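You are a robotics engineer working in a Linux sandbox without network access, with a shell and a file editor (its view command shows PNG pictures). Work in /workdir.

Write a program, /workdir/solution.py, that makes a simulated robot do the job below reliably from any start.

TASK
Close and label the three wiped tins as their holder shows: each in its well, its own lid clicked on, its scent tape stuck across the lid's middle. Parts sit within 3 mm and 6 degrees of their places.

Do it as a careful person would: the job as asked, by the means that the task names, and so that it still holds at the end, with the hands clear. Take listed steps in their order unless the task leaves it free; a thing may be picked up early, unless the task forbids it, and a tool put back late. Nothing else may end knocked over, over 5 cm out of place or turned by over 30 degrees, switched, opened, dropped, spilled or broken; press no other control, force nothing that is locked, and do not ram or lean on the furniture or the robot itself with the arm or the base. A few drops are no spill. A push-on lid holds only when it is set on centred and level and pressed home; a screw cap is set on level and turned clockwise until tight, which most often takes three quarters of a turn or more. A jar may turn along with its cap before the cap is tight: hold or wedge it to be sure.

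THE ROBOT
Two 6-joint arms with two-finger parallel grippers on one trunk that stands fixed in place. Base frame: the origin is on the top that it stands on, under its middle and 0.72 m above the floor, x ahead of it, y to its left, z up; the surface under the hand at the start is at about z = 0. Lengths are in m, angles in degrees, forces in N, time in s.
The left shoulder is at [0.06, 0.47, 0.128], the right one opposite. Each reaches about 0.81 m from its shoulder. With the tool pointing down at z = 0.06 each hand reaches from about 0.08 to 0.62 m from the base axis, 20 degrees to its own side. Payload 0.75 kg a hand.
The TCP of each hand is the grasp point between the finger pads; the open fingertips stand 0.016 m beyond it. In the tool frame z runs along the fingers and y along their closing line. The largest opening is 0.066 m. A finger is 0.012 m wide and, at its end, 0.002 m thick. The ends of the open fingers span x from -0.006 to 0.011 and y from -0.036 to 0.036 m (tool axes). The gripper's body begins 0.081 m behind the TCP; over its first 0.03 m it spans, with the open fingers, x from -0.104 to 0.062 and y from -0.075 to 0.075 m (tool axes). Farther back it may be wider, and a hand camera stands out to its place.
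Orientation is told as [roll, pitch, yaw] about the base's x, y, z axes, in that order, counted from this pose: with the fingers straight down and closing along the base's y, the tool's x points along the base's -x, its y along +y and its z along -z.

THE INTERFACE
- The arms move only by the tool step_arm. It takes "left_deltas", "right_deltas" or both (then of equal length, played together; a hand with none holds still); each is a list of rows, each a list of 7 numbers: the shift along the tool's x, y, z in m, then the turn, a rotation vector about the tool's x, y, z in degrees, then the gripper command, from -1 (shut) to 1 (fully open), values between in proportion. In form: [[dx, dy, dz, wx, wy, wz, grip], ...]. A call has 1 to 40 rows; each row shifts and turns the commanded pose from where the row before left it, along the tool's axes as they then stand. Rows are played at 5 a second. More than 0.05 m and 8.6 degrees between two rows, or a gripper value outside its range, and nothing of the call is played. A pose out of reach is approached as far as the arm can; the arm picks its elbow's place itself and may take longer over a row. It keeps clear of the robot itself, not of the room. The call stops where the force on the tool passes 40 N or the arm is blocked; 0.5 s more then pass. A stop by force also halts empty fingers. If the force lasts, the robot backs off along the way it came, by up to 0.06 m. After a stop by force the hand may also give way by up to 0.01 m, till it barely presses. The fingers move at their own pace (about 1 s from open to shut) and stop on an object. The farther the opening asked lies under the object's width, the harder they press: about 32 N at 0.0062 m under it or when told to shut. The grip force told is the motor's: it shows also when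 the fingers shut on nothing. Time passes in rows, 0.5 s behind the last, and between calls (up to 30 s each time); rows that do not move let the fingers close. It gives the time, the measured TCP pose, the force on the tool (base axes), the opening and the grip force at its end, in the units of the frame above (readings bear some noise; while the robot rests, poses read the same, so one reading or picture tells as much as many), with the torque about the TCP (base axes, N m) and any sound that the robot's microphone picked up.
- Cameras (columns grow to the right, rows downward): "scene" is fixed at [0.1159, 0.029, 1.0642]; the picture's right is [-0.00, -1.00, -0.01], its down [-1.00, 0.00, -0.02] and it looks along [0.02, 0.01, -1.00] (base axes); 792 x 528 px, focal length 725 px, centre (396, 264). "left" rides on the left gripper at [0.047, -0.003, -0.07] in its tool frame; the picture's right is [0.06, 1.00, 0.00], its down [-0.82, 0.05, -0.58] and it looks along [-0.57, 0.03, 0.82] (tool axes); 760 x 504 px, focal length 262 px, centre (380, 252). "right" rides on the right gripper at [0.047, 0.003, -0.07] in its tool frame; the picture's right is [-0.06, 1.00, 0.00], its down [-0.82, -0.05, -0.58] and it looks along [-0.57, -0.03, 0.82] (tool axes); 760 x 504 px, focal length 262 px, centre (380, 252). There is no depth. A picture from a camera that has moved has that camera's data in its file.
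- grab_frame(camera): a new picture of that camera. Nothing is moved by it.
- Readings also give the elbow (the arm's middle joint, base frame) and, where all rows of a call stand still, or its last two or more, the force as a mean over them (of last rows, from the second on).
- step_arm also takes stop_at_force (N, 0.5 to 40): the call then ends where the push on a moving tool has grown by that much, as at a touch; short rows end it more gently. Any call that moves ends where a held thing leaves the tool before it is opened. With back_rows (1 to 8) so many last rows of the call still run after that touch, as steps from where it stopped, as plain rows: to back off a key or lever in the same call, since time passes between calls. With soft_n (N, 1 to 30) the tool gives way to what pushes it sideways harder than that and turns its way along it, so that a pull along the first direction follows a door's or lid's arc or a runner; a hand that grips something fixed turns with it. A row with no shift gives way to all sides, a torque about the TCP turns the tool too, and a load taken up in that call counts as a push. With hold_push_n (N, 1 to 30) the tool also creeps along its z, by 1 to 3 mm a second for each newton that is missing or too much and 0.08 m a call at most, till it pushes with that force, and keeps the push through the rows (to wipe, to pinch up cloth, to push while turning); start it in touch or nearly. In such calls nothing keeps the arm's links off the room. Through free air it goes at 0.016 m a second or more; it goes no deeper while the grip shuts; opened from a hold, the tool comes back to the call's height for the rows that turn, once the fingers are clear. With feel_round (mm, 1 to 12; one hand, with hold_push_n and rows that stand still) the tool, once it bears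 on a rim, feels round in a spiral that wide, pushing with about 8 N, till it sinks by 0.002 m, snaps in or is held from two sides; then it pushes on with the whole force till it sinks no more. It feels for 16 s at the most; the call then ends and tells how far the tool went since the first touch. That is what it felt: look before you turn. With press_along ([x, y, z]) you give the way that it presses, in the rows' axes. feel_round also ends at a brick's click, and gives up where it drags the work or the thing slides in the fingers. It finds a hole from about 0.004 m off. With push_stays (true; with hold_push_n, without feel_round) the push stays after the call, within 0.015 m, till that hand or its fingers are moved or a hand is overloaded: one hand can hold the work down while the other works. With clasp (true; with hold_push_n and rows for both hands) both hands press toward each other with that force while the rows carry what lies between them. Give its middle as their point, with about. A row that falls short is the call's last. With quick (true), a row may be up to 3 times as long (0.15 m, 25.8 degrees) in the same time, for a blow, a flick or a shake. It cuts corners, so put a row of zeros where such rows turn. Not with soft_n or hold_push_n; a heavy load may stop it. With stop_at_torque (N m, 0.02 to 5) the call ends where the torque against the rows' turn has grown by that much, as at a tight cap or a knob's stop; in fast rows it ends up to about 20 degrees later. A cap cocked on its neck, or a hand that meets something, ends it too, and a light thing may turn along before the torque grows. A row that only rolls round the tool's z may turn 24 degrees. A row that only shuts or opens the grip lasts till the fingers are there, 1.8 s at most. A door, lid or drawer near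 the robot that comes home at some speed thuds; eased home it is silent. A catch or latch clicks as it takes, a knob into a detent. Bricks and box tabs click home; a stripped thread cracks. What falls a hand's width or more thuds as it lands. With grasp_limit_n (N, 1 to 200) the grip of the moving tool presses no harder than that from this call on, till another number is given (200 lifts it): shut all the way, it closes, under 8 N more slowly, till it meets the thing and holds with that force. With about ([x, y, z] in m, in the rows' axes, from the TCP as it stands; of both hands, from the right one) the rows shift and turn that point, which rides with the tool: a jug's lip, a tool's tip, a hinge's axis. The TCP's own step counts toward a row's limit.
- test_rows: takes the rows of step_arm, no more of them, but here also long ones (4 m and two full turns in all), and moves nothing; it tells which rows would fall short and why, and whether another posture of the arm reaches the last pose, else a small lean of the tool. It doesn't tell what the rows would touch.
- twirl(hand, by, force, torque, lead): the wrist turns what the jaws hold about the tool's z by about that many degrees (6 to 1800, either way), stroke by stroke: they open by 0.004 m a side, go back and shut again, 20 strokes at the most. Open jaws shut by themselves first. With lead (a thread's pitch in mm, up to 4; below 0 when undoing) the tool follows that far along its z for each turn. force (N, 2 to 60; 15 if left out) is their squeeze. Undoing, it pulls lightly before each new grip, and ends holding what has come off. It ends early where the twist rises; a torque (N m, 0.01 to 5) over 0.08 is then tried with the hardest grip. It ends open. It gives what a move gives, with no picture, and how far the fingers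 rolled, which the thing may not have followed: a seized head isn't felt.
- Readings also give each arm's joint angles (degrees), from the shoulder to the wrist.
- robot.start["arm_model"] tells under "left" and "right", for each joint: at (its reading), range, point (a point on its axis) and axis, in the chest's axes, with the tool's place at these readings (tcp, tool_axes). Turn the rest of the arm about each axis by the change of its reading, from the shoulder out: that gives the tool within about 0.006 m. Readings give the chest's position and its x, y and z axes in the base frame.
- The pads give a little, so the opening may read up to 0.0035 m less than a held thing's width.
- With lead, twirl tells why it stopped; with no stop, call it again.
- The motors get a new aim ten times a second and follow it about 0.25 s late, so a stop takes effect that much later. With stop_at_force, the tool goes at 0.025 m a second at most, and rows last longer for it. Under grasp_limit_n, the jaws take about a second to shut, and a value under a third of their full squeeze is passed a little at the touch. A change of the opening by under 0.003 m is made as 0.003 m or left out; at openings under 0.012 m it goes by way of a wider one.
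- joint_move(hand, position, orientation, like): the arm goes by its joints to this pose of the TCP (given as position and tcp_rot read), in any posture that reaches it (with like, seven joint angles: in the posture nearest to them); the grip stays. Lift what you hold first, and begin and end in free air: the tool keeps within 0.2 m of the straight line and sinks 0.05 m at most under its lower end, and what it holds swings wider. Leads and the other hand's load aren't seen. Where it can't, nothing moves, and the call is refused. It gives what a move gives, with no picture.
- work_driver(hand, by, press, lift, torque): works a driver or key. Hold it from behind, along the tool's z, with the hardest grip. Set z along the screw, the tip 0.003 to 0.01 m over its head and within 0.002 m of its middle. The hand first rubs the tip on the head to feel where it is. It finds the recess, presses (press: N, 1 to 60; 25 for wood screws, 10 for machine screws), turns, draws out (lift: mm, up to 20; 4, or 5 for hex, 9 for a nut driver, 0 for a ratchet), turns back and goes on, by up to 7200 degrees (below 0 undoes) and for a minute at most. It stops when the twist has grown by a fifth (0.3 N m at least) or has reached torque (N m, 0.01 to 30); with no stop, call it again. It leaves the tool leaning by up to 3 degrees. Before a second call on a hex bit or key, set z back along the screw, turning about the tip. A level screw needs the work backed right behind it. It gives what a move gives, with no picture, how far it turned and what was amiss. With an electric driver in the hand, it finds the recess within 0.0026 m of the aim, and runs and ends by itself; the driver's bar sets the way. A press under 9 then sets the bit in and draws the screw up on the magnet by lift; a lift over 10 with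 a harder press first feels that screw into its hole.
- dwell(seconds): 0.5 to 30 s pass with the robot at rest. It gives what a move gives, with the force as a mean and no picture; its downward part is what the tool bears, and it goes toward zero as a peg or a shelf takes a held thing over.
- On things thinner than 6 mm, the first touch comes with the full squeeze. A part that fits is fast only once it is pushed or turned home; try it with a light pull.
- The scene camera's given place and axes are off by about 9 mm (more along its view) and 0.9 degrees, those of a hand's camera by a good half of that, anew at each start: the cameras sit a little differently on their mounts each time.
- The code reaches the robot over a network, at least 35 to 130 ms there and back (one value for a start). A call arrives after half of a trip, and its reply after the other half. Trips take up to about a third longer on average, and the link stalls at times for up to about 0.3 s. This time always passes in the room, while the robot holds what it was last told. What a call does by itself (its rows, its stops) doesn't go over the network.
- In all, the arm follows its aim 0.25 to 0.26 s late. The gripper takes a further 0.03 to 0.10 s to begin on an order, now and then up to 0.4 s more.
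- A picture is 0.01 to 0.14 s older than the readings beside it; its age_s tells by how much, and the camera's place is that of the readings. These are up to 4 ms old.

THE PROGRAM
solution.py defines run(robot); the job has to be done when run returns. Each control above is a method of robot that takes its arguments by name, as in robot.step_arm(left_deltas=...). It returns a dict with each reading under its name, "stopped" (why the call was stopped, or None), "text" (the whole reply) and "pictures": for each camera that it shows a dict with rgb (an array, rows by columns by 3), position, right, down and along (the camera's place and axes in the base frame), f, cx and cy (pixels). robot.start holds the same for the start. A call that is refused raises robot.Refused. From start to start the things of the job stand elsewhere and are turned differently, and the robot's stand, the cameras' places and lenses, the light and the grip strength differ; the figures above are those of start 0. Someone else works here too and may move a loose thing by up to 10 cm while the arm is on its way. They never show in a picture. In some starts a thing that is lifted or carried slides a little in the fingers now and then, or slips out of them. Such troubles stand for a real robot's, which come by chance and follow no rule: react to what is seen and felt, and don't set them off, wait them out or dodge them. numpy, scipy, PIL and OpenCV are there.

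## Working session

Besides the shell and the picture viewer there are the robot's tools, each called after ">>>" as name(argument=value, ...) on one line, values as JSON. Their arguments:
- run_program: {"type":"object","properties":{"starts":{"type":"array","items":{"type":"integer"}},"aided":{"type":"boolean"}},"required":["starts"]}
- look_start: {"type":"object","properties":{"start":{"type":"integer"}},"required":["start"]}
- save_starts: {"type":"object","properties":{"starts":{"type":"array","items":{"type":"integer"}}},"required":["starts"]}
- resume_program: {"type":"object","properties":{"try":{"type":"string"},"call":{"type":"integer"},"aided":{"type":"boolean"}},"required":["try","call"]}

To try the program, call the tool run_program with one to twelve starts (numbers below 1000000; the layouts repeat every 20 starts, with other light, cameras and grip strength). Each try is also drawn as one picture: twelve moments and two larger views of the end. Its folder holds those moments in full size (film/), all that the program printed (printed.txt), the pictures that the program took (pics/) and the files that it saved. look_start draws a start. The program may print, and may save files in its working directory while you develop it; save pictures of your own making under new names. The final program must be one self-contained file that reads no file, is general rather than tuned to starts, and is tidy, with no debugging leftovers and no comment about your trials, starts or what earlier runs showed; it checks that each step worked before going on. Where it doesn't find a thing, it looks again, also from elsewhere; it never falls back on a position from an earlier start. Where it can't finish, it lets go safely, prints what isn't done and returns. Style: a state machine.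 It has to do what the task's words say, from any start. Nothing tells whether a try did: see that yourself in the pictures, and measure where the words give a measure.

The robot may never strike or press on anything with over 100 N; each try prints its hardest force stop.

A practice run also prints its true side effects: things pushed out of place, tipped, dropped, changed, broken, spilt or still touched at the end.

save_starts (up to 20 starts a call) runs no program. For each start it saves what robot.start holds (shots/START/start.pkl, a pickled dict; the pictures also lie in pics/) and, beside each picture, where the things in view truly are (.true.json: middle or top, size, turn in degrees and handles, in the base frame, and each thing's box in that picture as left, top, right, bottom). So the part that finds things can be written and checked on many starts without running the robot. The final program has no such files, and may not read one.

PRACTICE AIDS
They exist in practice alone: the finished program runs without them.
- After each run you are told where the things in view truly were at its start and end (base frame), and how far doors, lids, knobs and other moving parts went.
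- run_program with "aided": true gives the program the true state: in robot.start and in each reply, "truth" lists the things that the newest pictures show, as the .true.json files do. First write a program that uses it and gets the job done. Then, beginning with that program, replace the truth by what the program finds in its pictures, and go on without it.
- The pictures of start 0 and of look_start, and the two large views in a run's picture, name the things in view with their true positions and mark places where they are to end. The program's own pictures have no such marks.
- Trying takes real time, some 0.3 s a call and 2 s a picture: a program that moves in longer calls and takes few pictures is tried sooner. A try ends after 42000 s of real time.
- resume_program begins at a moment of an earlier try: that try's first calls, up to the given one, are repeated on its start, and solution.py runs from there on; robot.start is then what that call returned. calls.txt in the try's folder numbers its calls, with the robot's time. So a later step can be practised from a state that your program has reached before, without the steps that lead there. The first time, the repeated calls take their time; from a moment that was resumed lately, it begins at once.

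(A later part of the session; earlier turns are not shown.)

View /workdir/tmp/m1.png

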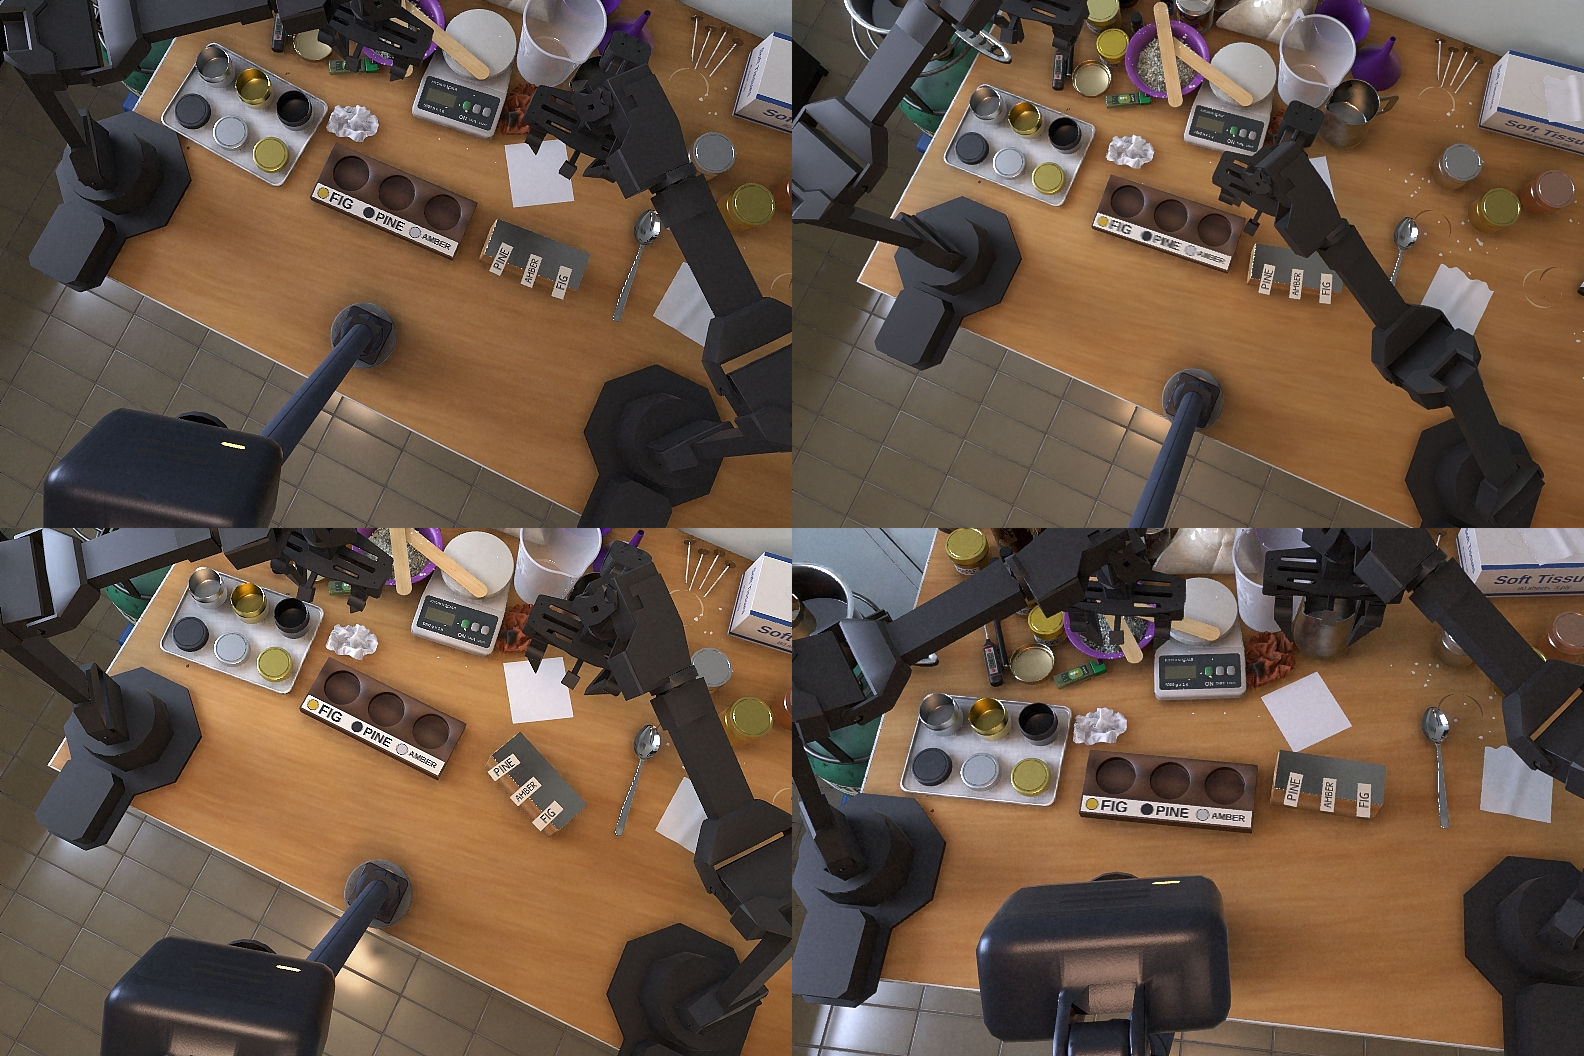

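View /workdir/tmp/m2.png

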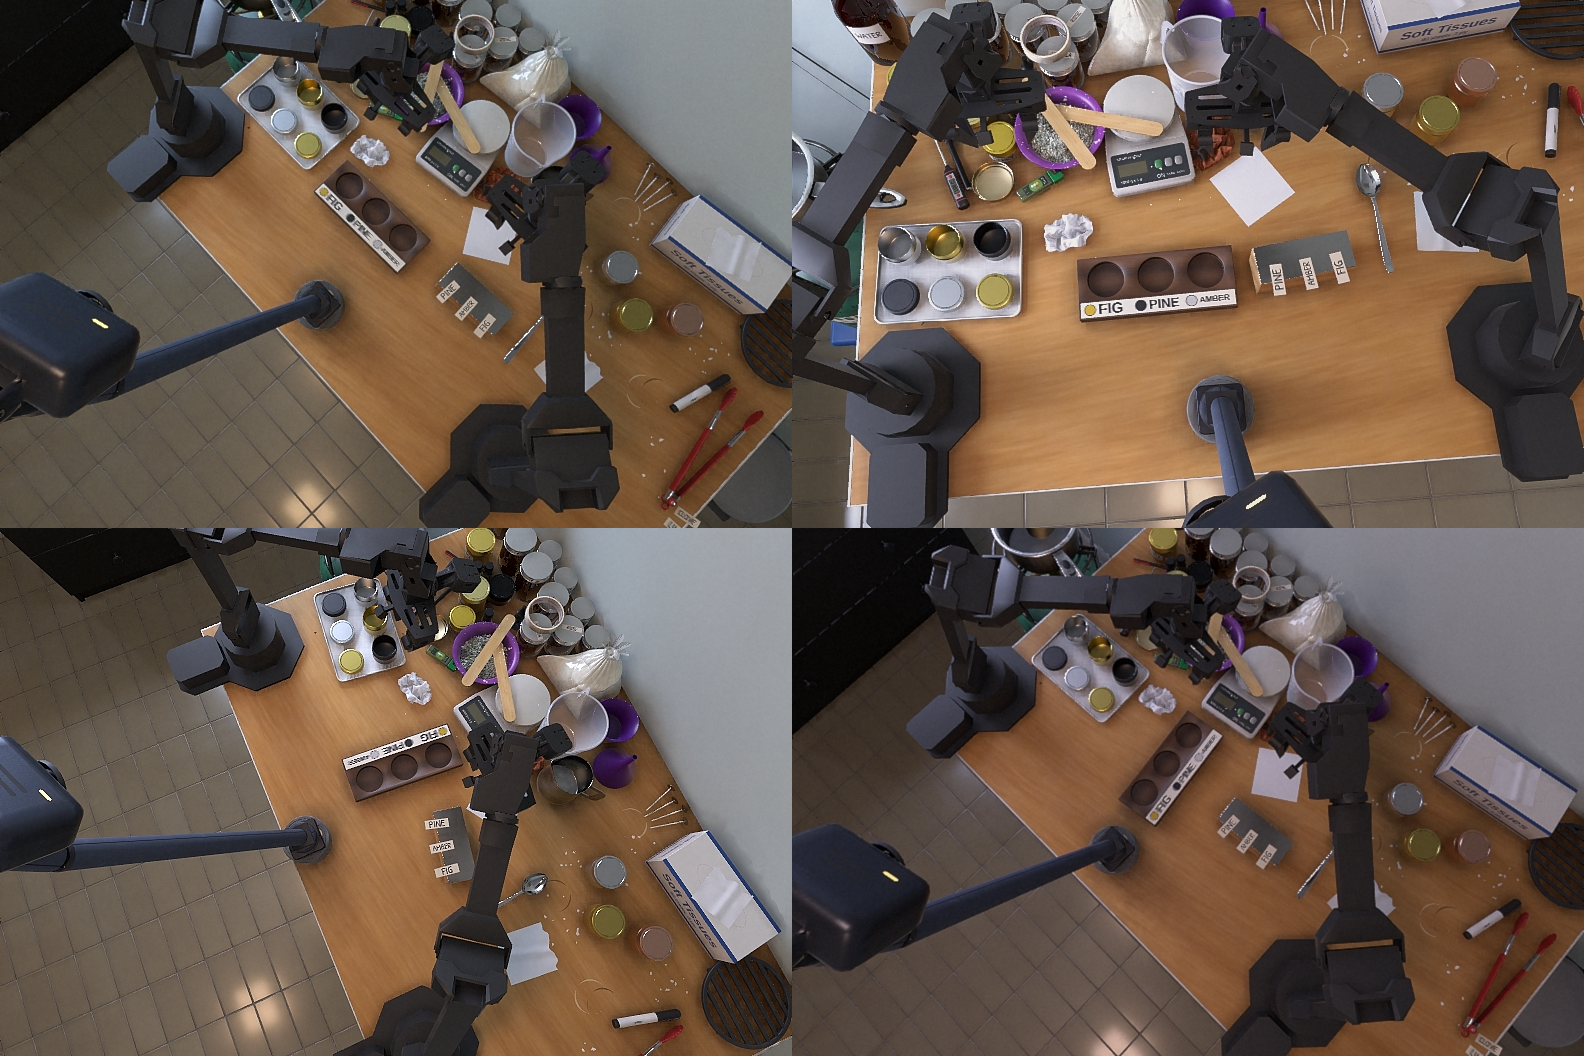

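View /workdir/tmp/m3.png

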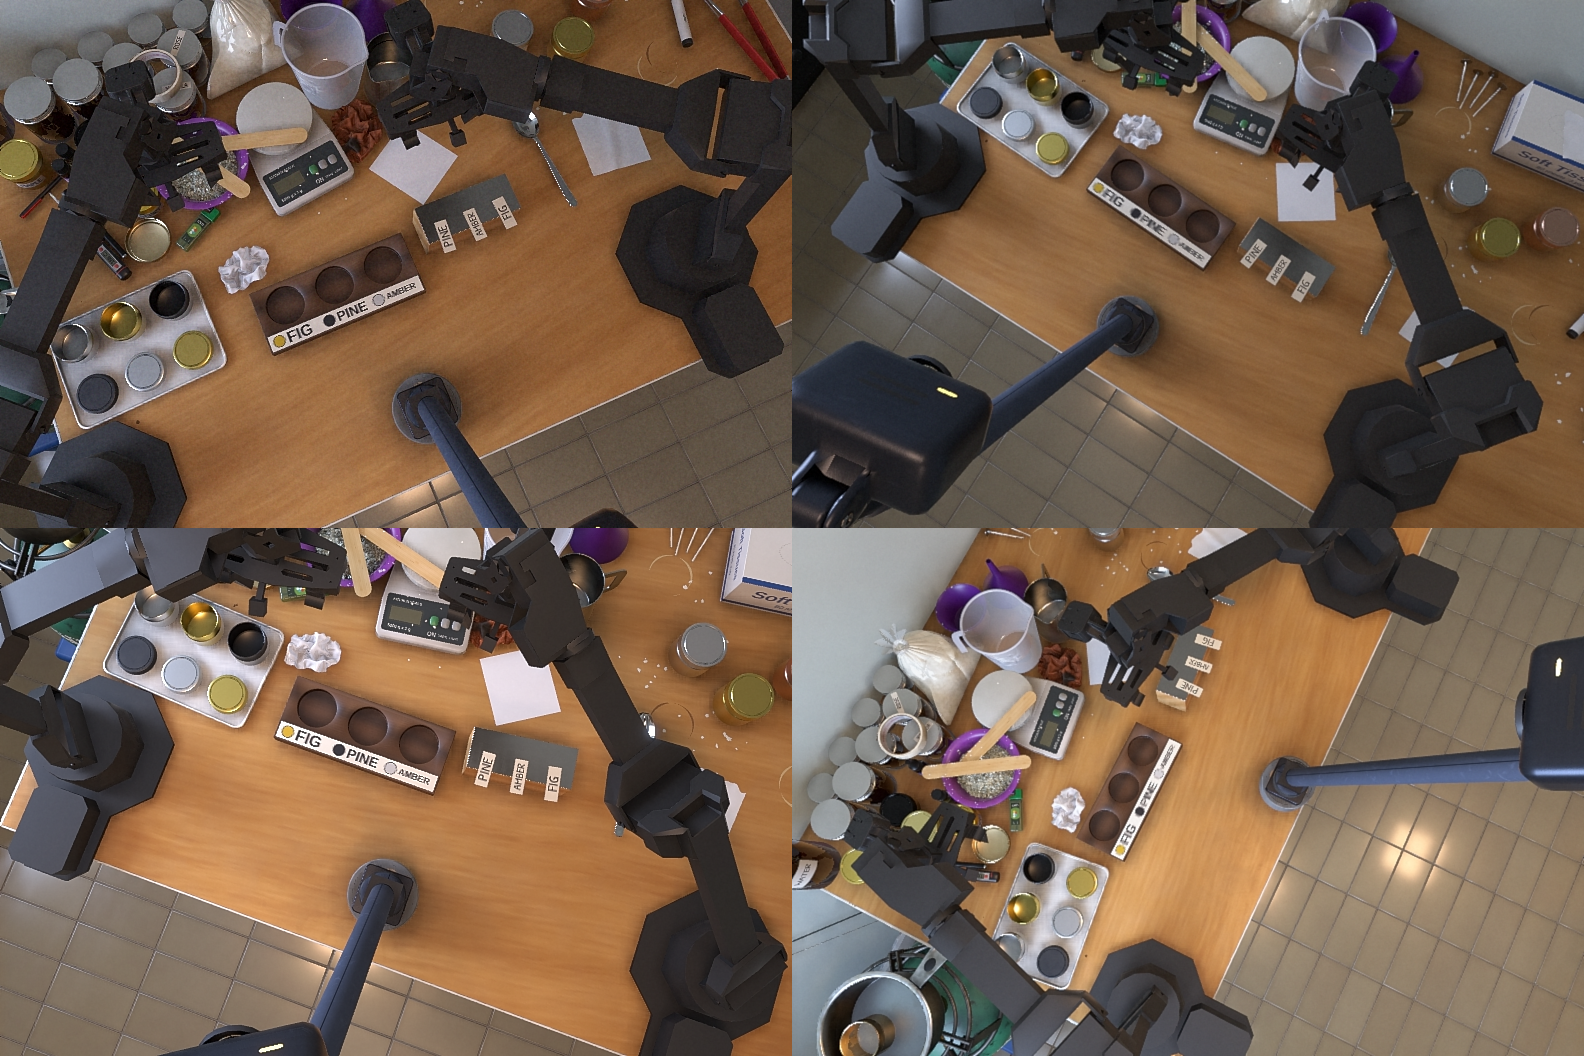

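View /workdir/tmp/m4.png

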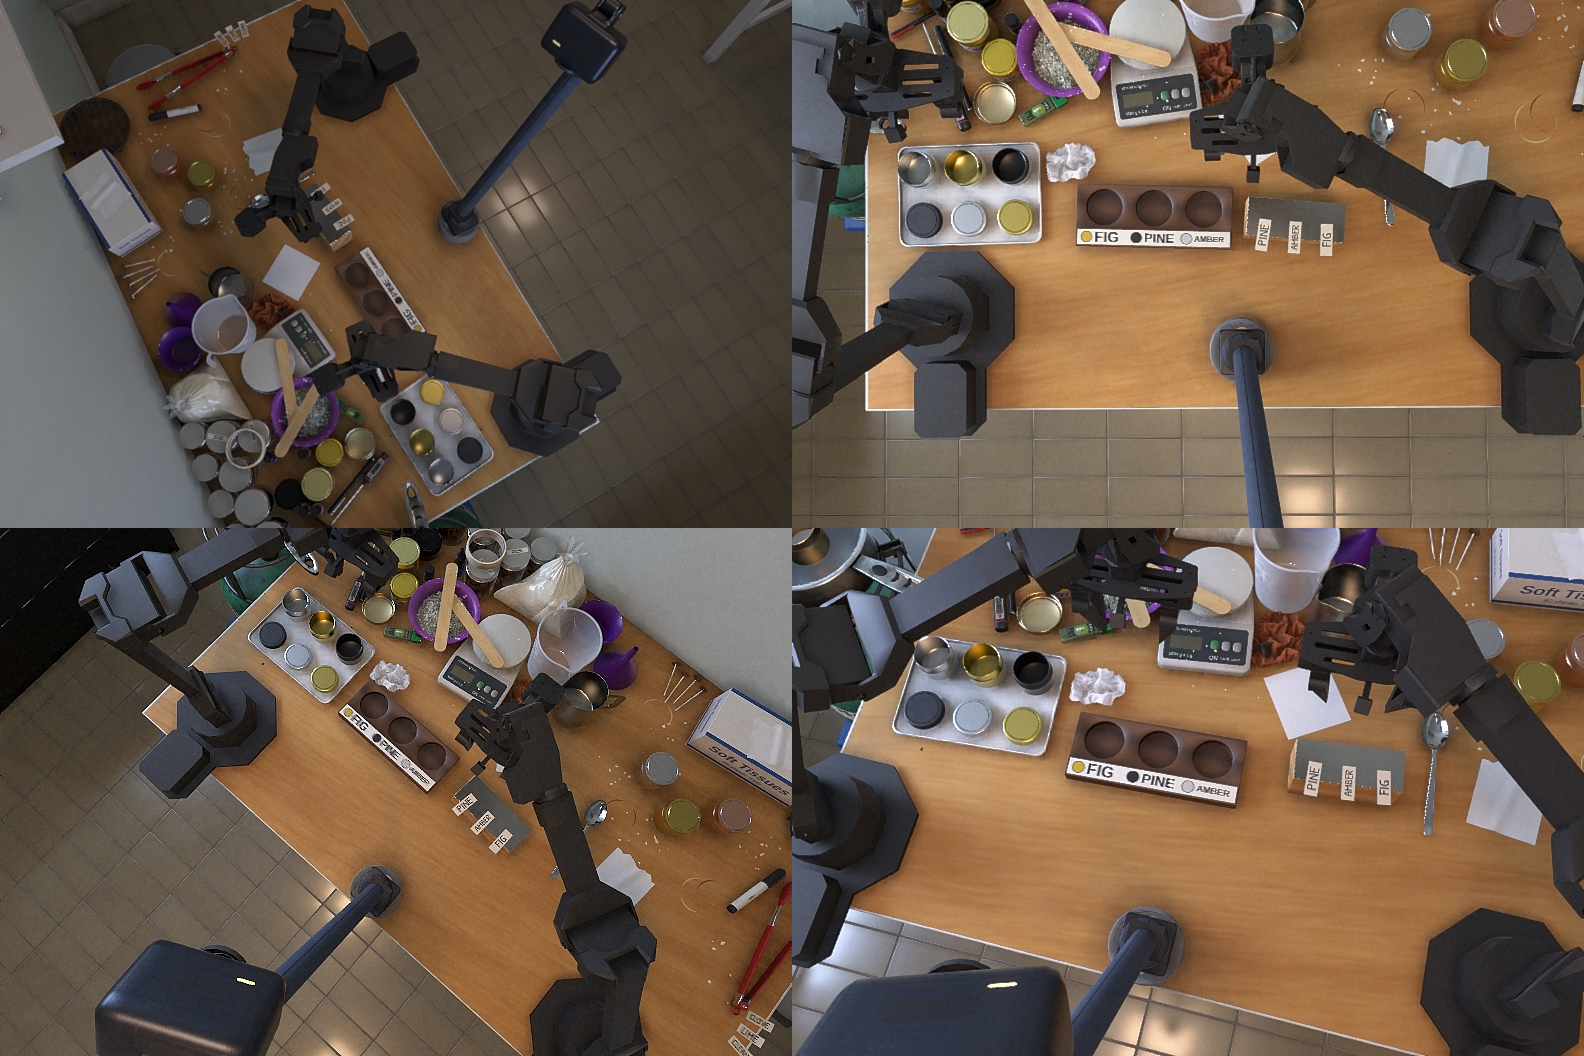

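```bash
cd /workdir; mkdir -p dev; cat > dev/lib0.py <<'EOF'
import numpy as np, pickle, time
from scipy.spatial.transform import Rotation as Rot
R0 = np.diag([-1., 1., -1.])
def rpy2R(r): return Rot.from_euler('xyz', r, degrees=True).as_matrix() @ R0
def R2rpy(R): return Rot.from_matrix(R @ R0).as_euler('xyz', degrees=True)
LOG = []
class Arm:
    def __init__(s, robot, side):
        s.robot, s.side = robot, side
        s.read(robot.start); s.cp, s.cR = s.p.copy(), s.R.copy(); s.g = 1.0
    def read(s, r):
        s.r = r
        s.p = np.array(r[s.side + '_position']); s.R = rpy2R(r[s.side + '_tcp_rot'])
        s.f = np.array(r[s.side + '_contact_force']); s.w = r[s.side + '_width']
    def rows(s, p, R, g, step=0.04, turn=8., hold=0):
        p = np.array(p, float)
        rv = Rot.from_matrix(s.cR.T @ R).as_rotvec()
        n = max(1, int(np.ceil(max(np.linalg.norm(p - s.cp) / step, np.degrees(np.linalg.norm(rv)) / turn))))
        out = []; Rc = s.cR
        for i in range(n):
            out.append([*(Rc.T @ (p - s.cp) / n), *np.degrees(rv / n), g]); Rc = Rc @ Rot.from_rotvec(rv / n).as_matrix()
        out += [[0, 0, 0, 0, 0, 0, g]] * hold
        return [[float(v) for v in r] for r in out]
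    def go(s, p=None, R=None, g=None, step=0.04, turn=8., hold=0, tag='', **kw):
        p = s.cp if p is None else np.array(p, float); R = s.cR if R is None else R; g = s.g if g is None else g
        rows = s.rows(p, R, g, step, turn, hold)
        for i in range(0, len(rows), 40):
            r = s.robot.step_arm(**{s.side + '_deltas': rows[i:i + 40]}, **kw)
        s.cp, s.cR, s.g = p.copy(), R.copy(), g
        s.read(r)
        print(f"{tag} {s.side} t={r['t']} cmd {np.round(p*1000,1)} err {np.round((s.p-p)*1000,1)} rerr {np.round(np.degrees(Rot.from_matrix(s.R@R.T).as_rotvec()),1)} f {s.f} w {s.w} gf {r[s.side+'_gripper_force']} stop {r['stopped']} pics {list(r.get('pictures',{}))}")
        return r
def snap(robot, cam, name):
    r = robot.grab_frame(camera=cam)
    pickle.dump(r, open(name + '.pkl', 'wb'))
    return r
def truth(r, name):
    T = r['truth']
    if isinstance(T, dict): T = T['things']
    return [t for t in T if t['name'] == name]
EOF
cat > dev/e1.py <<'EOF'
def run(robot):
    print([k for k in robot.start]); print(robot.start['truth'])
    print([a for a in dir(robot) if not a.startswith('_')])
    L, R = Arm(robot, 'left'), Arm(robot, 'right')
    r = L.go([0.25, 0.39, 0.16], rpy2R([0, 0, 0]))
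    print(r['text']); print(list(r))
    r = snap(robot, 'left', 'a'); print(r['text']); print(list(r))
    L.go(); L.go(); L.go(hold=3)
    L.go([0.25, 0.39, 0.10]); snap(robot, 'left', 'b')
    L.go([0.22, 0.105, 0.12]); snap(robot, 'left', 'c')
    L.go([0.22, 0.105, 0.07]); snap(robot, 'left', 'd')
    L.go(g=-1, hold=5); snap(robot, 'left', 'd2')
    L.go([0.25, 0.3, 0.2], g=1)
    R.go([0.22, -0.132, 0.14], rpy2R([0, 0, 0])); snap(robot, 'right', 'e')
    R.go([0.20, -0.132, 0.11], rpy2R([0, -20, 0])); snap(robot, 'right', 'f')
    snap(robot, 'scene', 'g')
EOF
cat dev/lib0.py dev/e1.py > solution.py
```

```text
(no output)
```

>>> run_program(starts=[0], aided=true)

```text
start 0: the program ran to its end; ended at 16 s after 19 calls; force stops 0; side effects: none; picture: runs/003_start0/film.png
truly, at the start (base frame, m): tin holder middle [0.263, 0.105, 0.011], turned -88.0 degrees; wiped tin middle [0.339, 0.393, 0.023], turned -86.0 degrees; scent tape middle [0.253, -0.18, 0.07], turned 5.0 degrees; wiped tin middle [0.344, 0.317, 0.023], turned -86.0 degrees; scent tape middle [0.249, -0.084, 0.07], turned -2.0 degrees; wiped tin middle [0.334, 0.469, 0.023], turned -86.0 degrees; scent tape middle [0.251, -0.132, 0.07], turned 3.0 degrees; push lid middle [0.264, 0.312, 0.01], turned -86.0 degrees; push lid middle [0.254, 0.464, 0.01], turned -86.0 degrees; push lid middle [0.259, 0.388, 0.01], turned -86.0 degrees; tape block middle [0.278, -0.131, 0.035], turned -88.0 degrees; paper tissue middle [0.415, -0.087, 0.0], its own corners [[0.343, -0.074, 0.0], [0.397, -0.158, 0.0], [0.487, -0.101, 0.0], [0.433, -0.017, 0.0]], 100% lying open; crumpled tissue middle [0.355, 0.224, 0.009], its own corners [[0.328, 0.26, 0.006], [0.334, 0.197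, 0.0], [0.382, 0.194, 0.0], [0.376, 0.249, 0.001]], 61% lying open; scale light button middle [0.462, 0.033, 0.024], slid to -0.0 (shut 0.0, open 0.001); lighter middle [0.444, 0.268, 0.006], turned -60.0 degrees; scale tare button middle [0.46, 0.05, 0.024], slid to -0.0 (shut 0.0, open 0.001)
truly, at the end (base frame, m): tin holder middle [0.263, 0.105, 0.011], turned -88.0 degrees; wiped tin middle [0.339, 0.393, 0.023], turned -86.0 degrees; scent tape middle [0.253, -0.18, 0.07], turned 5.0 degrees; wiped tin middle [0.344, 0.317, 0.023], turned -86.0 degrees; scent tape middle [0.249, -0.084, 0.07], turned -2.0 degrees; wiped tin middle [0.334, 0.469, 0.023], turned -86.0 degrees; scent tape middle [0.251, -0.132, 0.07], turned 3.0 degrees; push lid middle [0.264, 0.312, 0.01], turned -86.0 degrees; push lid middle [0.254, 0.464, 0.01], turned -86.0 degrees; push lid middle [0.259, 0.388, 0.01], turned -86.0 degrees; tape block middle [0.278, -0.131, 0.035], turned -88.0 degrees; enamel tray middle [0.299, 0.39, 0.005], turned -86.0 degrees; crumpled tissue middle [0.355, 0.224, 0.009], its own corners [[0.328, 0.26, 0.006], [0.334, 0.197, 0.0], [0.382, 0.194, 0.0], [0.376, 0.249, 0.001]], 61% lying open; paper tissue middle [0.415, -0.087, 0.0], its own corners [[0.343, -0.074, 0.0], [0.397, -0.158, 0.0], [0.487, -0.101, 0.0], [0.433, -0.017, 0.0]], 100% lying open; spoon middle [0.34, -0.285, 0.009], turned 6.0 degrees; lighter middle [0.444, 0.268, 0.006], turned -60.0 degrees
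truly, parts that move: scale light button slides from 0 (shut) to 1 (open) mm: -0 at the start, -0 to -0 on the way, -0 at the end; scale tare button slides from 0 (shut) to 1 (open) mm: -0 at the start, -0 to -0 on the way, -0 at the end; scale power button slides from 0 (shut) to 1 (open) mm: -0 at the start, -0 to -0 on the way, -0 at the end; thermometer power button slides from 0 (shut) to 1 (open) mm: -0 at the start, -0 to -0 on the way, -0 at the end
: [0.2523, 0.388, 0.1603]
left_tcp_rot: [0.0, 0.4, 0.0]
left_contact_force: [7.0, -3.1, 2.6]
left_ft_torque: [0.16, 0.23, 0.01]
left_width: 0.0659
left_gripper_force: 0.1
left_joint angles: [23.0, -27.0, 0.0, 129.0, 0.2, 78.4, 22.9]
left_elbow: [-0.016, 0.502, 0.422]
right_position: [0.3444, -0.0828, 0.2153]
right_tcp_rot: [-0.8, 0.5, 0.0]
right_contact_force: [-4.5, -7.4, -4.7]
right_ft_torque: [0.25, -0.05, 0.03]
right_width: 0.0659
right_gripper_force: 0.1
right_joint angles: [53.7, 26.5, 0.0, 54.9, 0.0, 99.6, 53.7]
right_elbow: [0.1709, -0.319, 0.3701]
left joints allow a turn about the tool's z of: [190.0, -150.0]
chest position: [0.0001, -0.0002, 0.128]
chest axes: [[1.0, 0.0, 0.0], [0.0, 1.0, 0.0], [0.0, 0.0, 1.0]]
['stopped', 'text', 't', 'left_position', 'left_tcp_rot', 'left_contact_force', 'left_ft_torque', 'left_width', 'left_gripper_force', 'left_joint angles', 'left_elbow', 'right_position', 'right_tcp_rot', 'right_contact_force', 'right_ft_torque', 'right_width', 'right_gripper_force', 'right_joint angles', 'right_elbow', "left joints allow a turn about the tool's z of", 'chest position', 'chest axes', 'truth', 'pictures']
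taken
['stopped', 'text', 'taken', 'truth', 'pictures']
 left t=2.4 cmd [250. 390. 160.] err [ 1.9 -0.1 -0.4] rerr [0.  0.4 0. ] f [ 7.1 -4.5  2.7] w 0.0659 gf 0.1 stop None pics []
 left t=3.2 cmd [250. 390. 160.] err [ 1.9 -0.1 -0.4] rerr [0.  0.4 0. ] f [ 7.2 -4.8  2. ] w 0.0659 gf 0.0 stop None pics []
 left t=4.6 cmd [250. 390. 160.] err [ 1.9 -0.1 -0.4] rerr [0.  0.4 0. ] f [ 6.6 -4.   3.1] w 0.0659 gf 0.1 stop None pics []
 left t=5.5 cmd [250. 390. 100.] err [ 1.  -0.3  5.3] rerr [-0.5 -0.7 -0. ] f [1.3 0.1 4.1] w 0.0659 gf 0.0 stop None pics []
 left t=7.8 cmd [220. 105. 120.] err [-0.5  5.2  1.1] rerr [ 0.  -0.4  0.1] f [-3.6  8.9 -1.8] w 0.0659 gf 0.1 stop None pics []
 left t=8.8 cmd [220. 105.  70.] err [ 0.9 -0.4  4.7] rerr [-0.3 -0.5 -0. ] f [ 0.4 -2.1  4. ] w 0.0659 gf 0.0 stop None pics []
 left t=11.5 cmd [220. 105.  70.] err [ 1.3 -0.8  3.2] rerr [-0.4 -0.6 -0.1] f [-0.1 -1.6  3.8] w 0.0 gf 25.2 stop None pics []
 left t=13.3 cmd [250. 300. 200.] err [-0.9 -2.8 -3.9] rerr [ 0.5 -0.1 -0.1] f [ 3.  -4.  -0.8] w 0.0659 gf 0.0 stop None pics []
 right t=14.8 cmd [ 220. -132.  140.] err [ 3.6  1.7 -4.8] rerr [-0.8  0.3 -0.2] f [ 6.7 12.4  1.1] w 0.0659 gf 0.1 stop None pics []
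 right t=16.1 cmd [ 200. -132.  110.] err [ 1.6  1.1 -4.2] rerr [-0.9  0.2 -0.4] f [ 3.  12.9 -0.4] w 0.0659 gf 0.1 stop None pics []
```

```bash
cd /workdir; ls -R runs/003_start0 | head -60; cat runs/003_start0/calls.txt | cut -c1-200; head -c 1500 runs/003_start0/printed.txt; grep -n "grab_frame" runs/003_start0/printed.txt
```

```text
runs/003_start0:
a.pkl
b.pkl
c.pkl
calls.txt
d.pkl
d2.pkl
e.pkl
f.pkl
film
film.png
g.pkl
pics
printed.txt
solution.py

runs/003_start0/film:
00_0s.png
01_0s.png
02_6s.png
03_6s.png
04_6s.png
05_11s.png
06_11s.png
07_16s.png
08_16s.png
09_16s.png
10_16s.png
11_16s.png

runs/003_start0/pics:
000_left.json
000_left.png
000_right.json
000_right.png
000_scene.json
000_scene.png
002_left.json
002_left.png
008_left.json
008_left.png
010_left.json
010_left.png
012_left.json
012_left.png
015_left.json
015_left.png
018_right.json
018_right.png
020_right.json
020_right.png
021_scene.json
021_scene.png
1 1.6 s step_arm
2 1.7 s grab_frame
3 2.4 s step_arm
4 3.2 s step_arm
5 4.6 s step_arm
6 5.5 s step_arm
7 5.6 s grab_frame
8 7.8 s step_arm
9 7.8 s grab_frame
10 8.8 s step_arm
11 8.9 s grab_frame
12 11.5 s step_arm
13 11.5 s grab_frame
14 13.3 s step_arm
15 14.8 s step_arm
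16 14.9 s grab_frame
17 16.1 s step_arm
18 16.1 s grab_frame
19 16.2 s grab_frame
['stopped', 'text', 't', 'left_position', 'left_tcp_rot', 'left_contact_force', 'left_ft_torque', 'left_width', 'left_gripper_force', 'left_joint angles', 'left_elbow', 'right_position', 'right_tcp_rot', 'right_contact_force', 'right_ft_torque', 'right_width', 'right_gripper_force', 'right_joint angles', 'right_elbow', 'chest position', 'chest axes', 'truth', 'pictures', 'arm_model']
[{'name': 'tin holder', 'centre': [0.263, 0.105, 0.011], 'size': [0.25, 0.1, 0.022], 'yaw': -88.0, 'tilt': 0, 'foot_top_z': [0.0, 0.022]}, {'name': 'wiped tin', 'centre': [0.339, 0.393, 0.023], 'size': [0.056, 0.056, 0.038], 'yaw': -86.0, 'tilt': 0, 'foot_top_z': [0.004, 0.042]}, {'name': 'scent tape', 'centre': [0.253, -0.18, 0.07], 'size': [0.048, 0.018, 0.0], 'yaw': 5.0, 'tilt': 0, 'foot_top_z': [0.07, 0.071]}, {'name': 'wiped tin', 'centre': [0.344, 0.317, 0.023], 'size': [0.056, 0.056, 0.038], 'yaw': -86.0, 'tilt': 0, 'foot_top_z': [0.004, 0.042]}, {'name': 'scent tape', 'centre': [0.249, -0.084, 0.07], 'size': [0.048, 0.018, 0.0], 'yaw': -2.0, 'tilt': 0, 'foot_top_z': [0.07, 0.071]}, {'name': 'wiped tin', 'centre': [0.334, 0.469, 0.023], 'size': [0.056, 0.056, 0.038], 'yaw': -86.0, 'tilt': 0, 'foot_top_z': [0.004, 0.042]}, {'name': 'scent tape', 'centre': [0.251, -0.132, 0.07], 'size': [0.048, 0.018, 0.0], 'yaw': 3.0, 'tilt': 0, 'foot_top_z': [0.07, 0.071]}, {'name': 'push lid', 'centre': [0.264, 0.312, 0.01], 'size': [0.058, 0.058, 0.012], 'yaw': -86.0, 'tilt': 0, 'foot_top_z': [0.004, 0.0
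```

View /workdir/runs/003_start0/film.png

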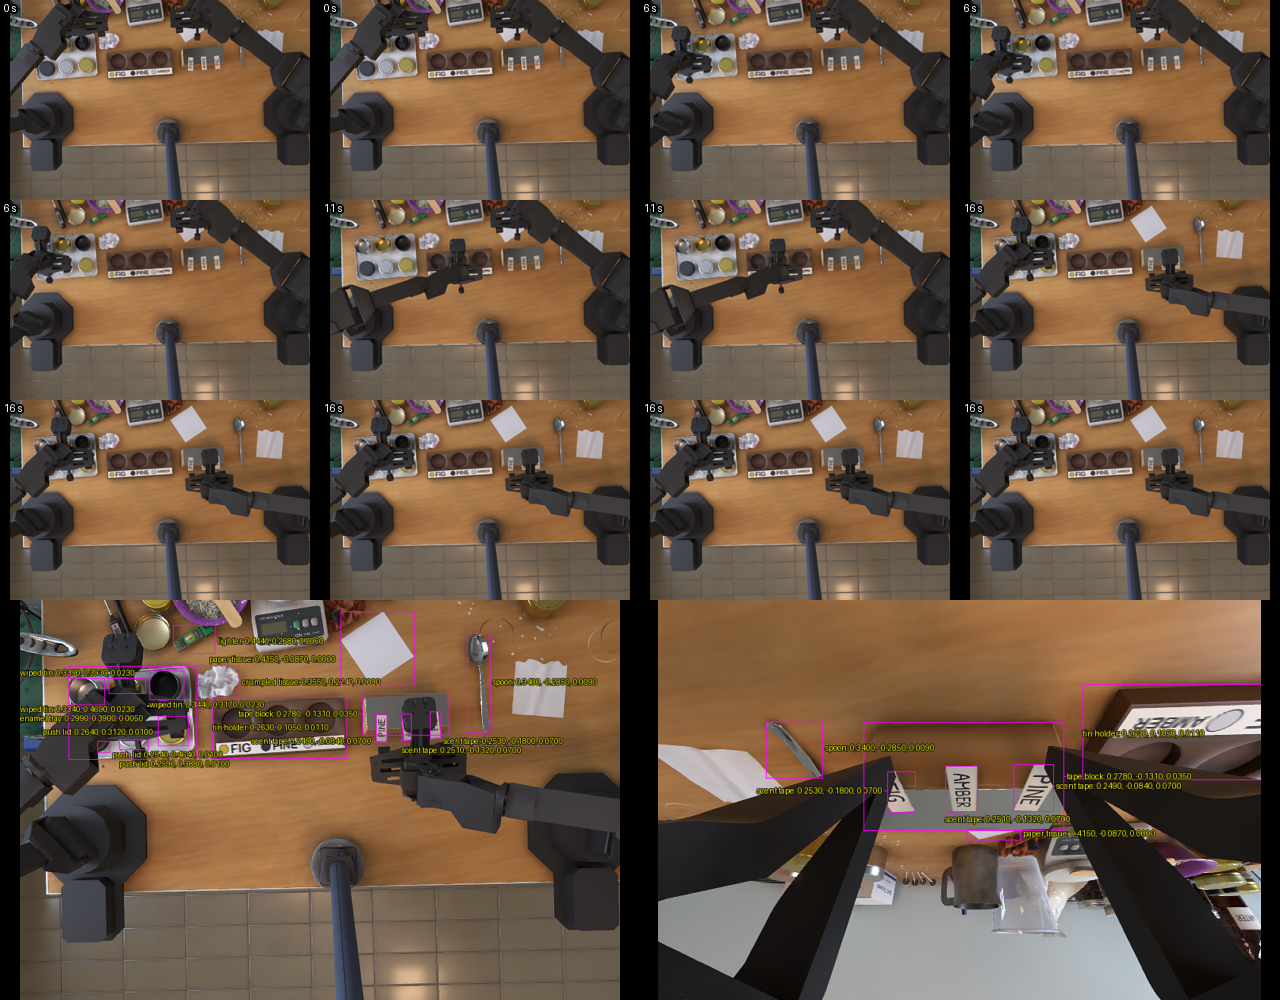

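```bash
cd /workdir; cat > dev/mont.py <<'EOF'
import sys, cv2, numpy as np
def mont(ims, out, cols=2, scale=1.0):
    ims=[cv2.imread(i) if isinstance(i,str) else i for i in ims]
    h=max(i.shape[0] for i in ims); w=max(i.shape[1] for i in ims)
    ims=[np.pad(i,((0,h-i.shape[0]),(0,w-i.shape[1]),(0,0))) for i in ims]
    while len(ims)%cols: ims.append(np.zeros_like(ims[0]))
    M=np.vstack([np.hstack(ims[j:j+cols]) for j in range(0,len(ims),cols)])
    if scale!=1: M=cv2.resize(M,None,fx=scale,fy=scale,interpolation=cv2.INTER_AREA if scale<1 else cv2.INTER_CUBIC)
    cv2.imwrite(out,M)
if __name__=='__main__':
    mont(sys.argv[3:],'/workdir/tmp/v.png',int(sys.argv[1]),float(sys.argv[2]))
EOF
cd runs/003_start0/pics; python3 /workdir/dev/mont.py 2 1 002_left.png 008_left.png 010_left.png 012_left.png 015_left.png 018_right.png
```

```text
(no output)
```

View /workdir/tmp/v.png

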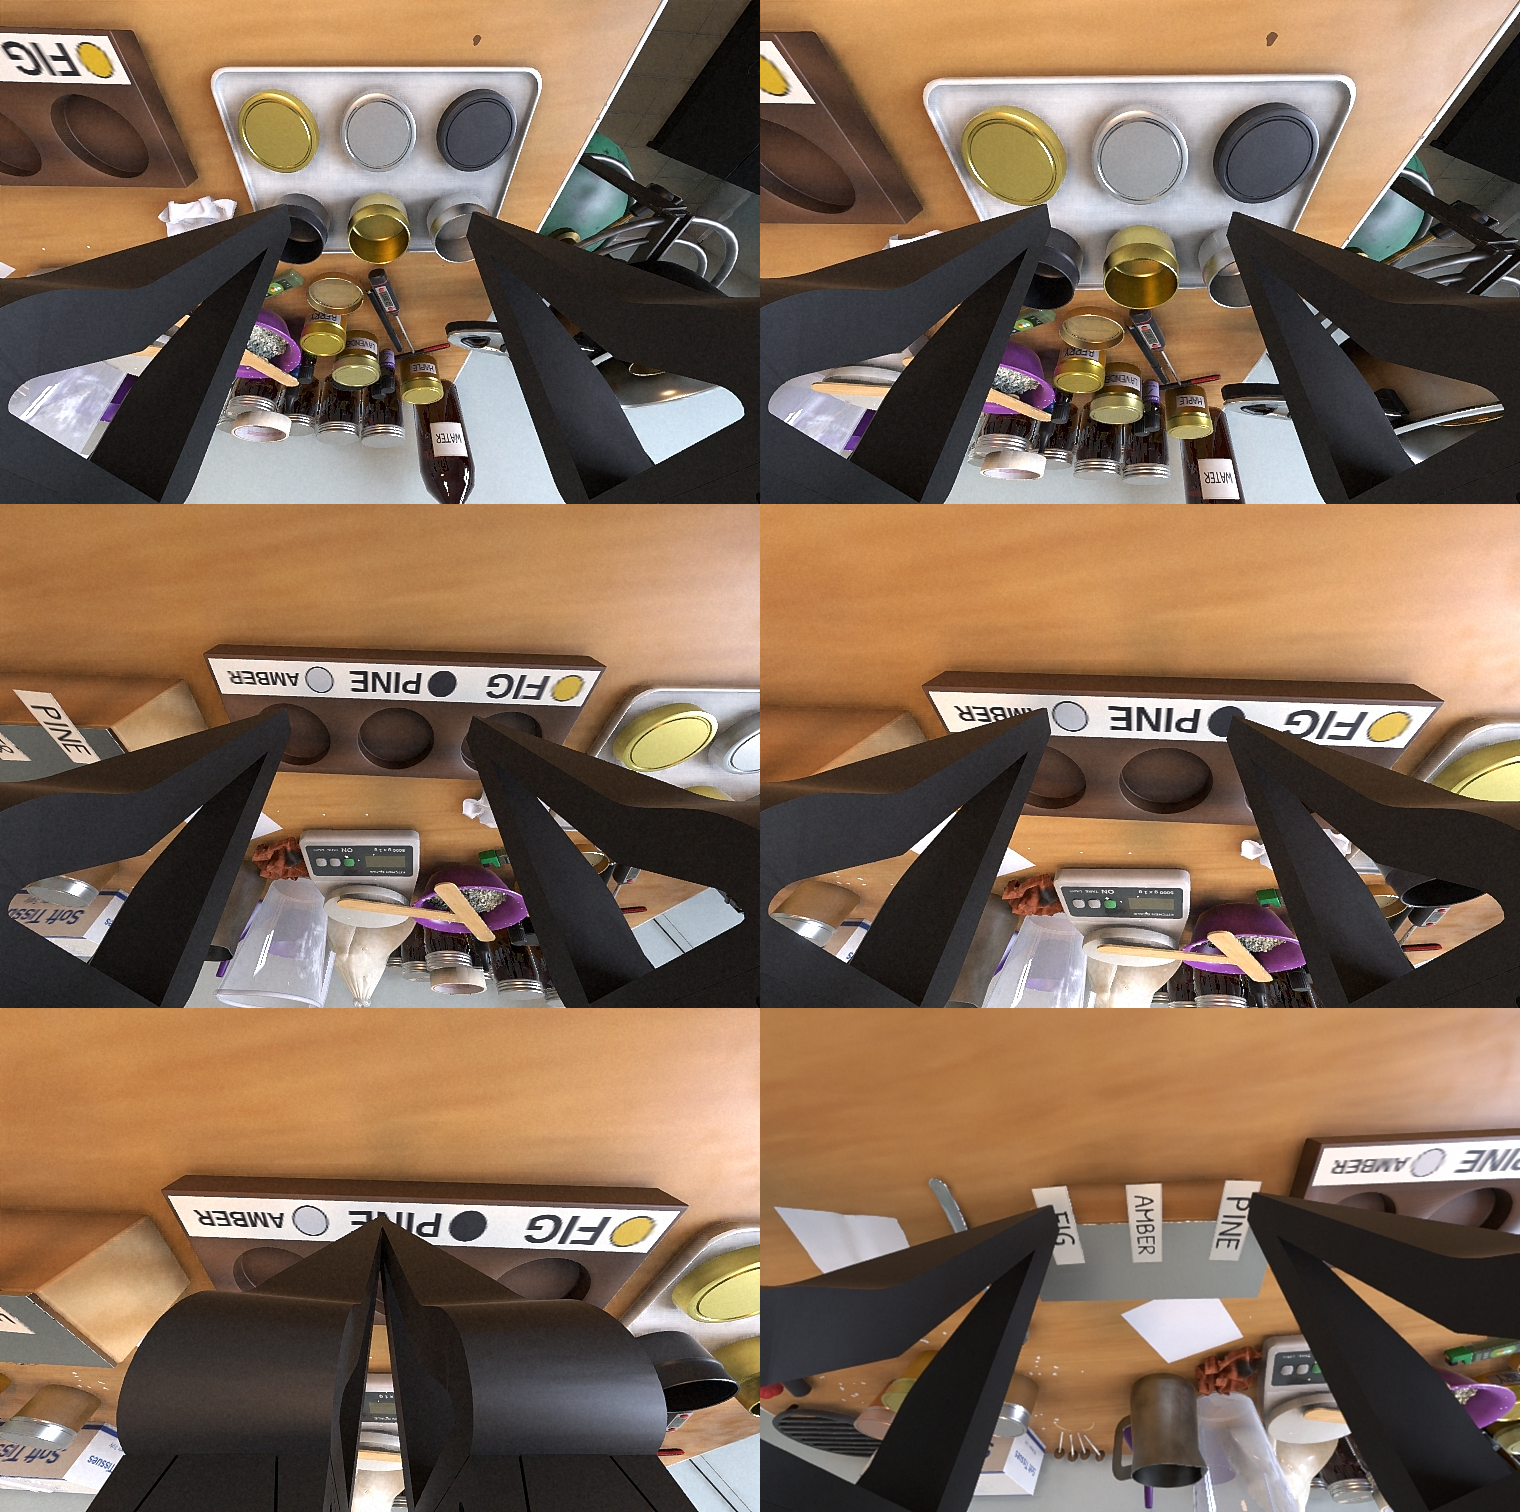

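```bash
cd /workdir/runs/003_start0/pics; cat > /workdir/dev/crop.py <<'EOF'
import sys, cv2
sys.path.insert(0,'/workdir/dev')
from mont import mont
def crop(f,x0,y0,x1,y1,s):
    im=cv2.imread(f) if isinstance(f,str) else f
    return cv2.resize(im[y0:y1,x0:x1],None,fx=s,fy=s,interpolation=cv2.INTER_CUBIC)
EOF
python3 -c "
import sys; sys.path.insert(0,'/workdir/dev')
from crop import *
mont([crop('008_left.png',260,90,560,320,2.5),crop('012_left.png',260,180,560,330,2.5),crop('020_right.png',260,160,560,300,2.5),crop('000_left.png',400,0,700,180,2.5)],'/workdir/tmp/v.png')
"
```

```text
(no output)
```

View /workdir/tmp/v.png

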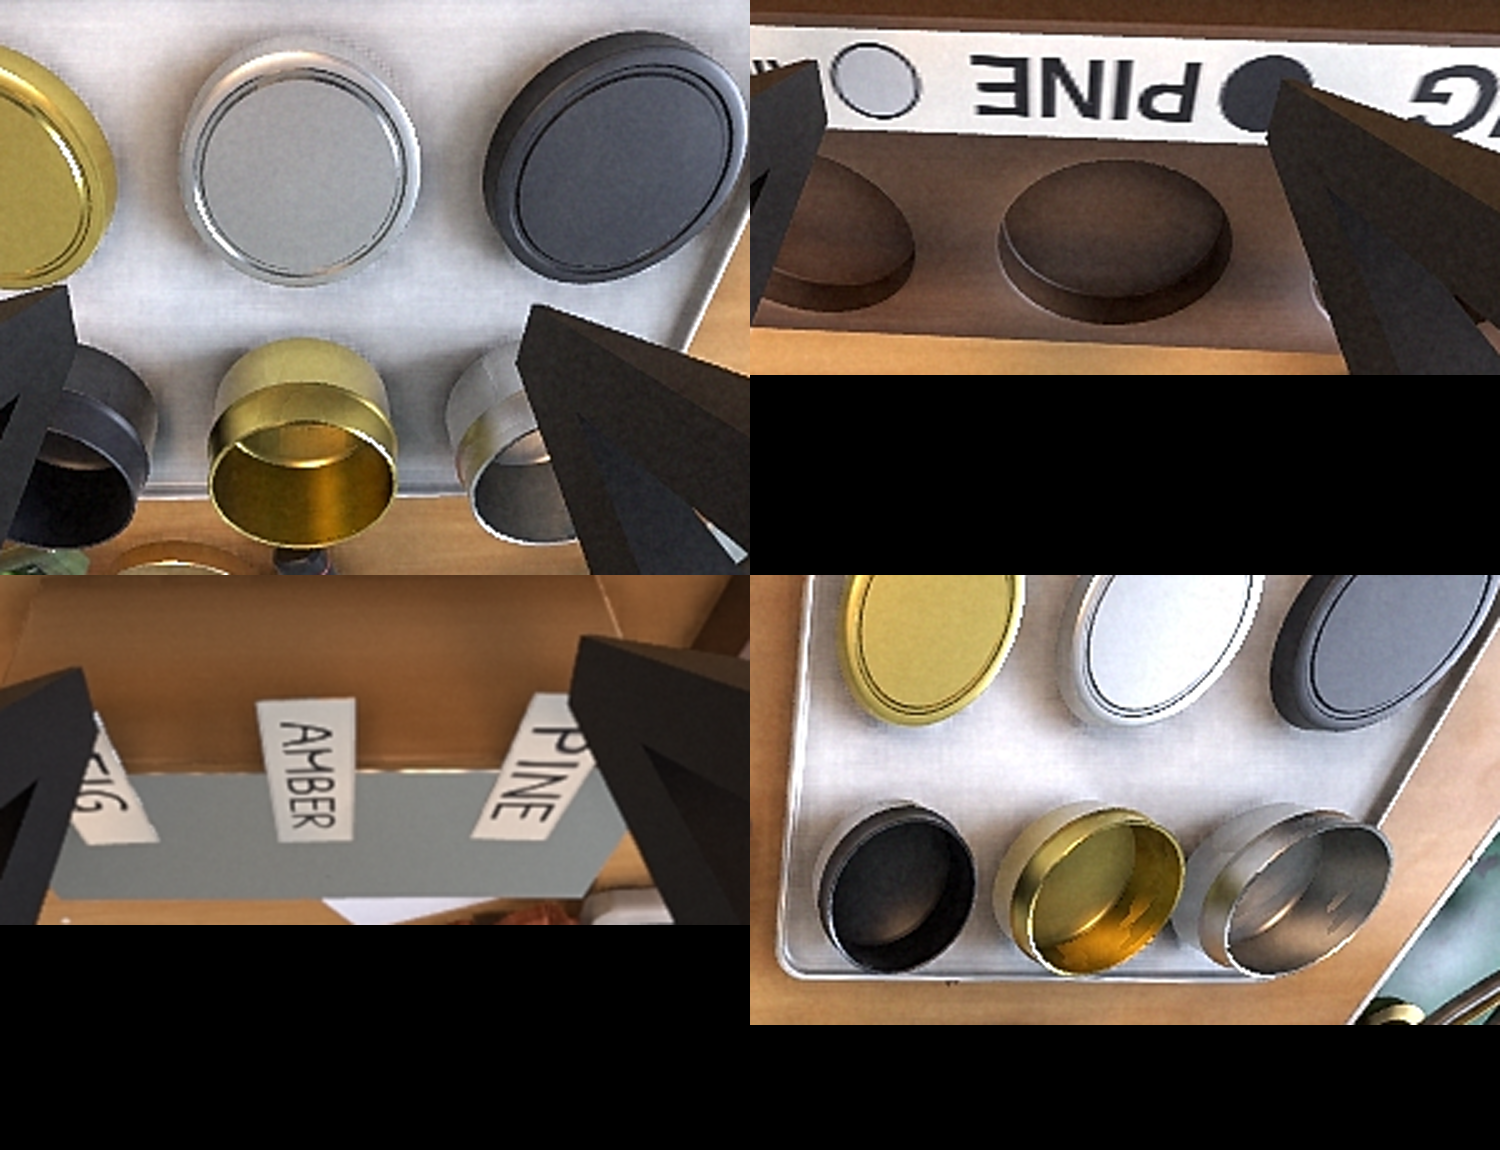

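```bash
cd /workdir; python3 - <<'EOF'
s=open('dev/lib0.py').read()
s=s.replace('''def snap(robot, cam, name):
    r = robot.grab_frame(camera=cam)
    pickle.dump(r, open(name + '.pkl', 'wb'))
    return r''','''LAST = {}
def snap(robot, cam, name):
    r = robot.grab_frame(camera=cam)
    pickle.dump(dict(pic=r['pictures'][cam], truth=r.get('truth'), read={k: v for k, v in LAST.items() if k not in ('pictures', 'truth')}, cam=cam), open(name + '.pkl', 'wb'))
    return r''').replace("        s.r = r\n","        s.r = r; LAST.update(r)\n").replace(" pics {list(r.get('pictures',{}))}","").replace("        print(f\"{tag}","        if VERB[0]: print(f\"{tag}").replace("LOG = []","VERB = [True]")
open('dev/lib0.py','w').write(s)
EOF
cat > dev/e2.py <<'EOF'
def run(robot):
    VERB[0] = False
    L, R = Arm(robot, 'left'), Arm(robot, 'right')
    H = np.array(truth(robot.start, 'tin holder')[0]['centre']); H[2] = 0
    T = np.mean([t['centre'] for t in truth(robot.start, 'push lid')], 0); T[2] = 0
    R.go([0.25, -0.35, 0.22], rpy2R([0, 0, 0]))
    k = 0
    for d, e in [((0.02, 0, 0.2), (0, 0, 0)), ((0.03, 0, 0.14), (0, 0, 0)), ((0.03, 0.07, 0.14), (0, 0, 0)), ((0.03, -0.07, 0.14), (0, 0, 0)),
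                 ((0.03, 0, 0.14), (0, 0, 0)), ((0.03, 0, 0.09), (0, 0, 0)), ((0.03, 0, 0.14), (0, 0, 0)), ((0.03, 0, 0.14), (0, 0, -45)), ((0.0, 0, 0.14), (0, 0, -90)),
                 ((0.03, 0, 0.14), (0, 20, 0)), ((0.0, 0, 0.14), (0, -10, 0)), ((0.03, 0, 0.14), (-20, 0, 0)), ((0.03, 0, 0.14), (0, 0, 30))]:
        L.go(H + d, rpy2R(e), hold=1); snap(robot, 'left', f'h{k:02d}'); k += 1
    k = 0
    for d, e in [((0.06, 0, 0.2), (0, 0, 0)), ((0.08, 0, 0.13), (0, 0, 0)), ((0.08, 0, 0.08), (0, 0, 0)), ((0.0, 0, 0.08), (0, 0, 0)), ((0.0, 0, 0.05), (0, 0, 0)),
                 ((0.0, 0.076, 0.07), (0, 0, 0)), ((0.0, -0.076, 0.07), (0, 0, 0)), ((0.06, 0, 0.12), (0, 20, 0))]:
        L.go(T + d, rpy2R(e), hold=1); snap(robot, 'left', f't{k:02d}'); k += 1
    for i, g in enumerate([0.5, 0, -0.5, -1]):
        L.go(g=g, hold=4); snap(robot, 'left', f'g{i}')
    L.go([0.25, 0.42, 0.22], rpy2R([0, 0, 0]), g=1)
    k = 20
    for d, e in [((0.03, -0.08, 0.2), (10, 0, 0)), ((0.03, -0.08, 0.14), (10, 0, 0)), ((0.03, -0.03, 0.14), (20, 0, 0)), ((0.0, -0.03, 0.14), (0, -10, 70)), ((0.0, -0.03, 0.14), (40, 0, -10))]:
        R.go(H + d, rpy2R(e), hold=1); snap(robot, 'right', f'h{k:02d}'); k += 1
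EOF
cat dev/lib0.py dev/e2.py > solution.py
```

```text
(no output)
```

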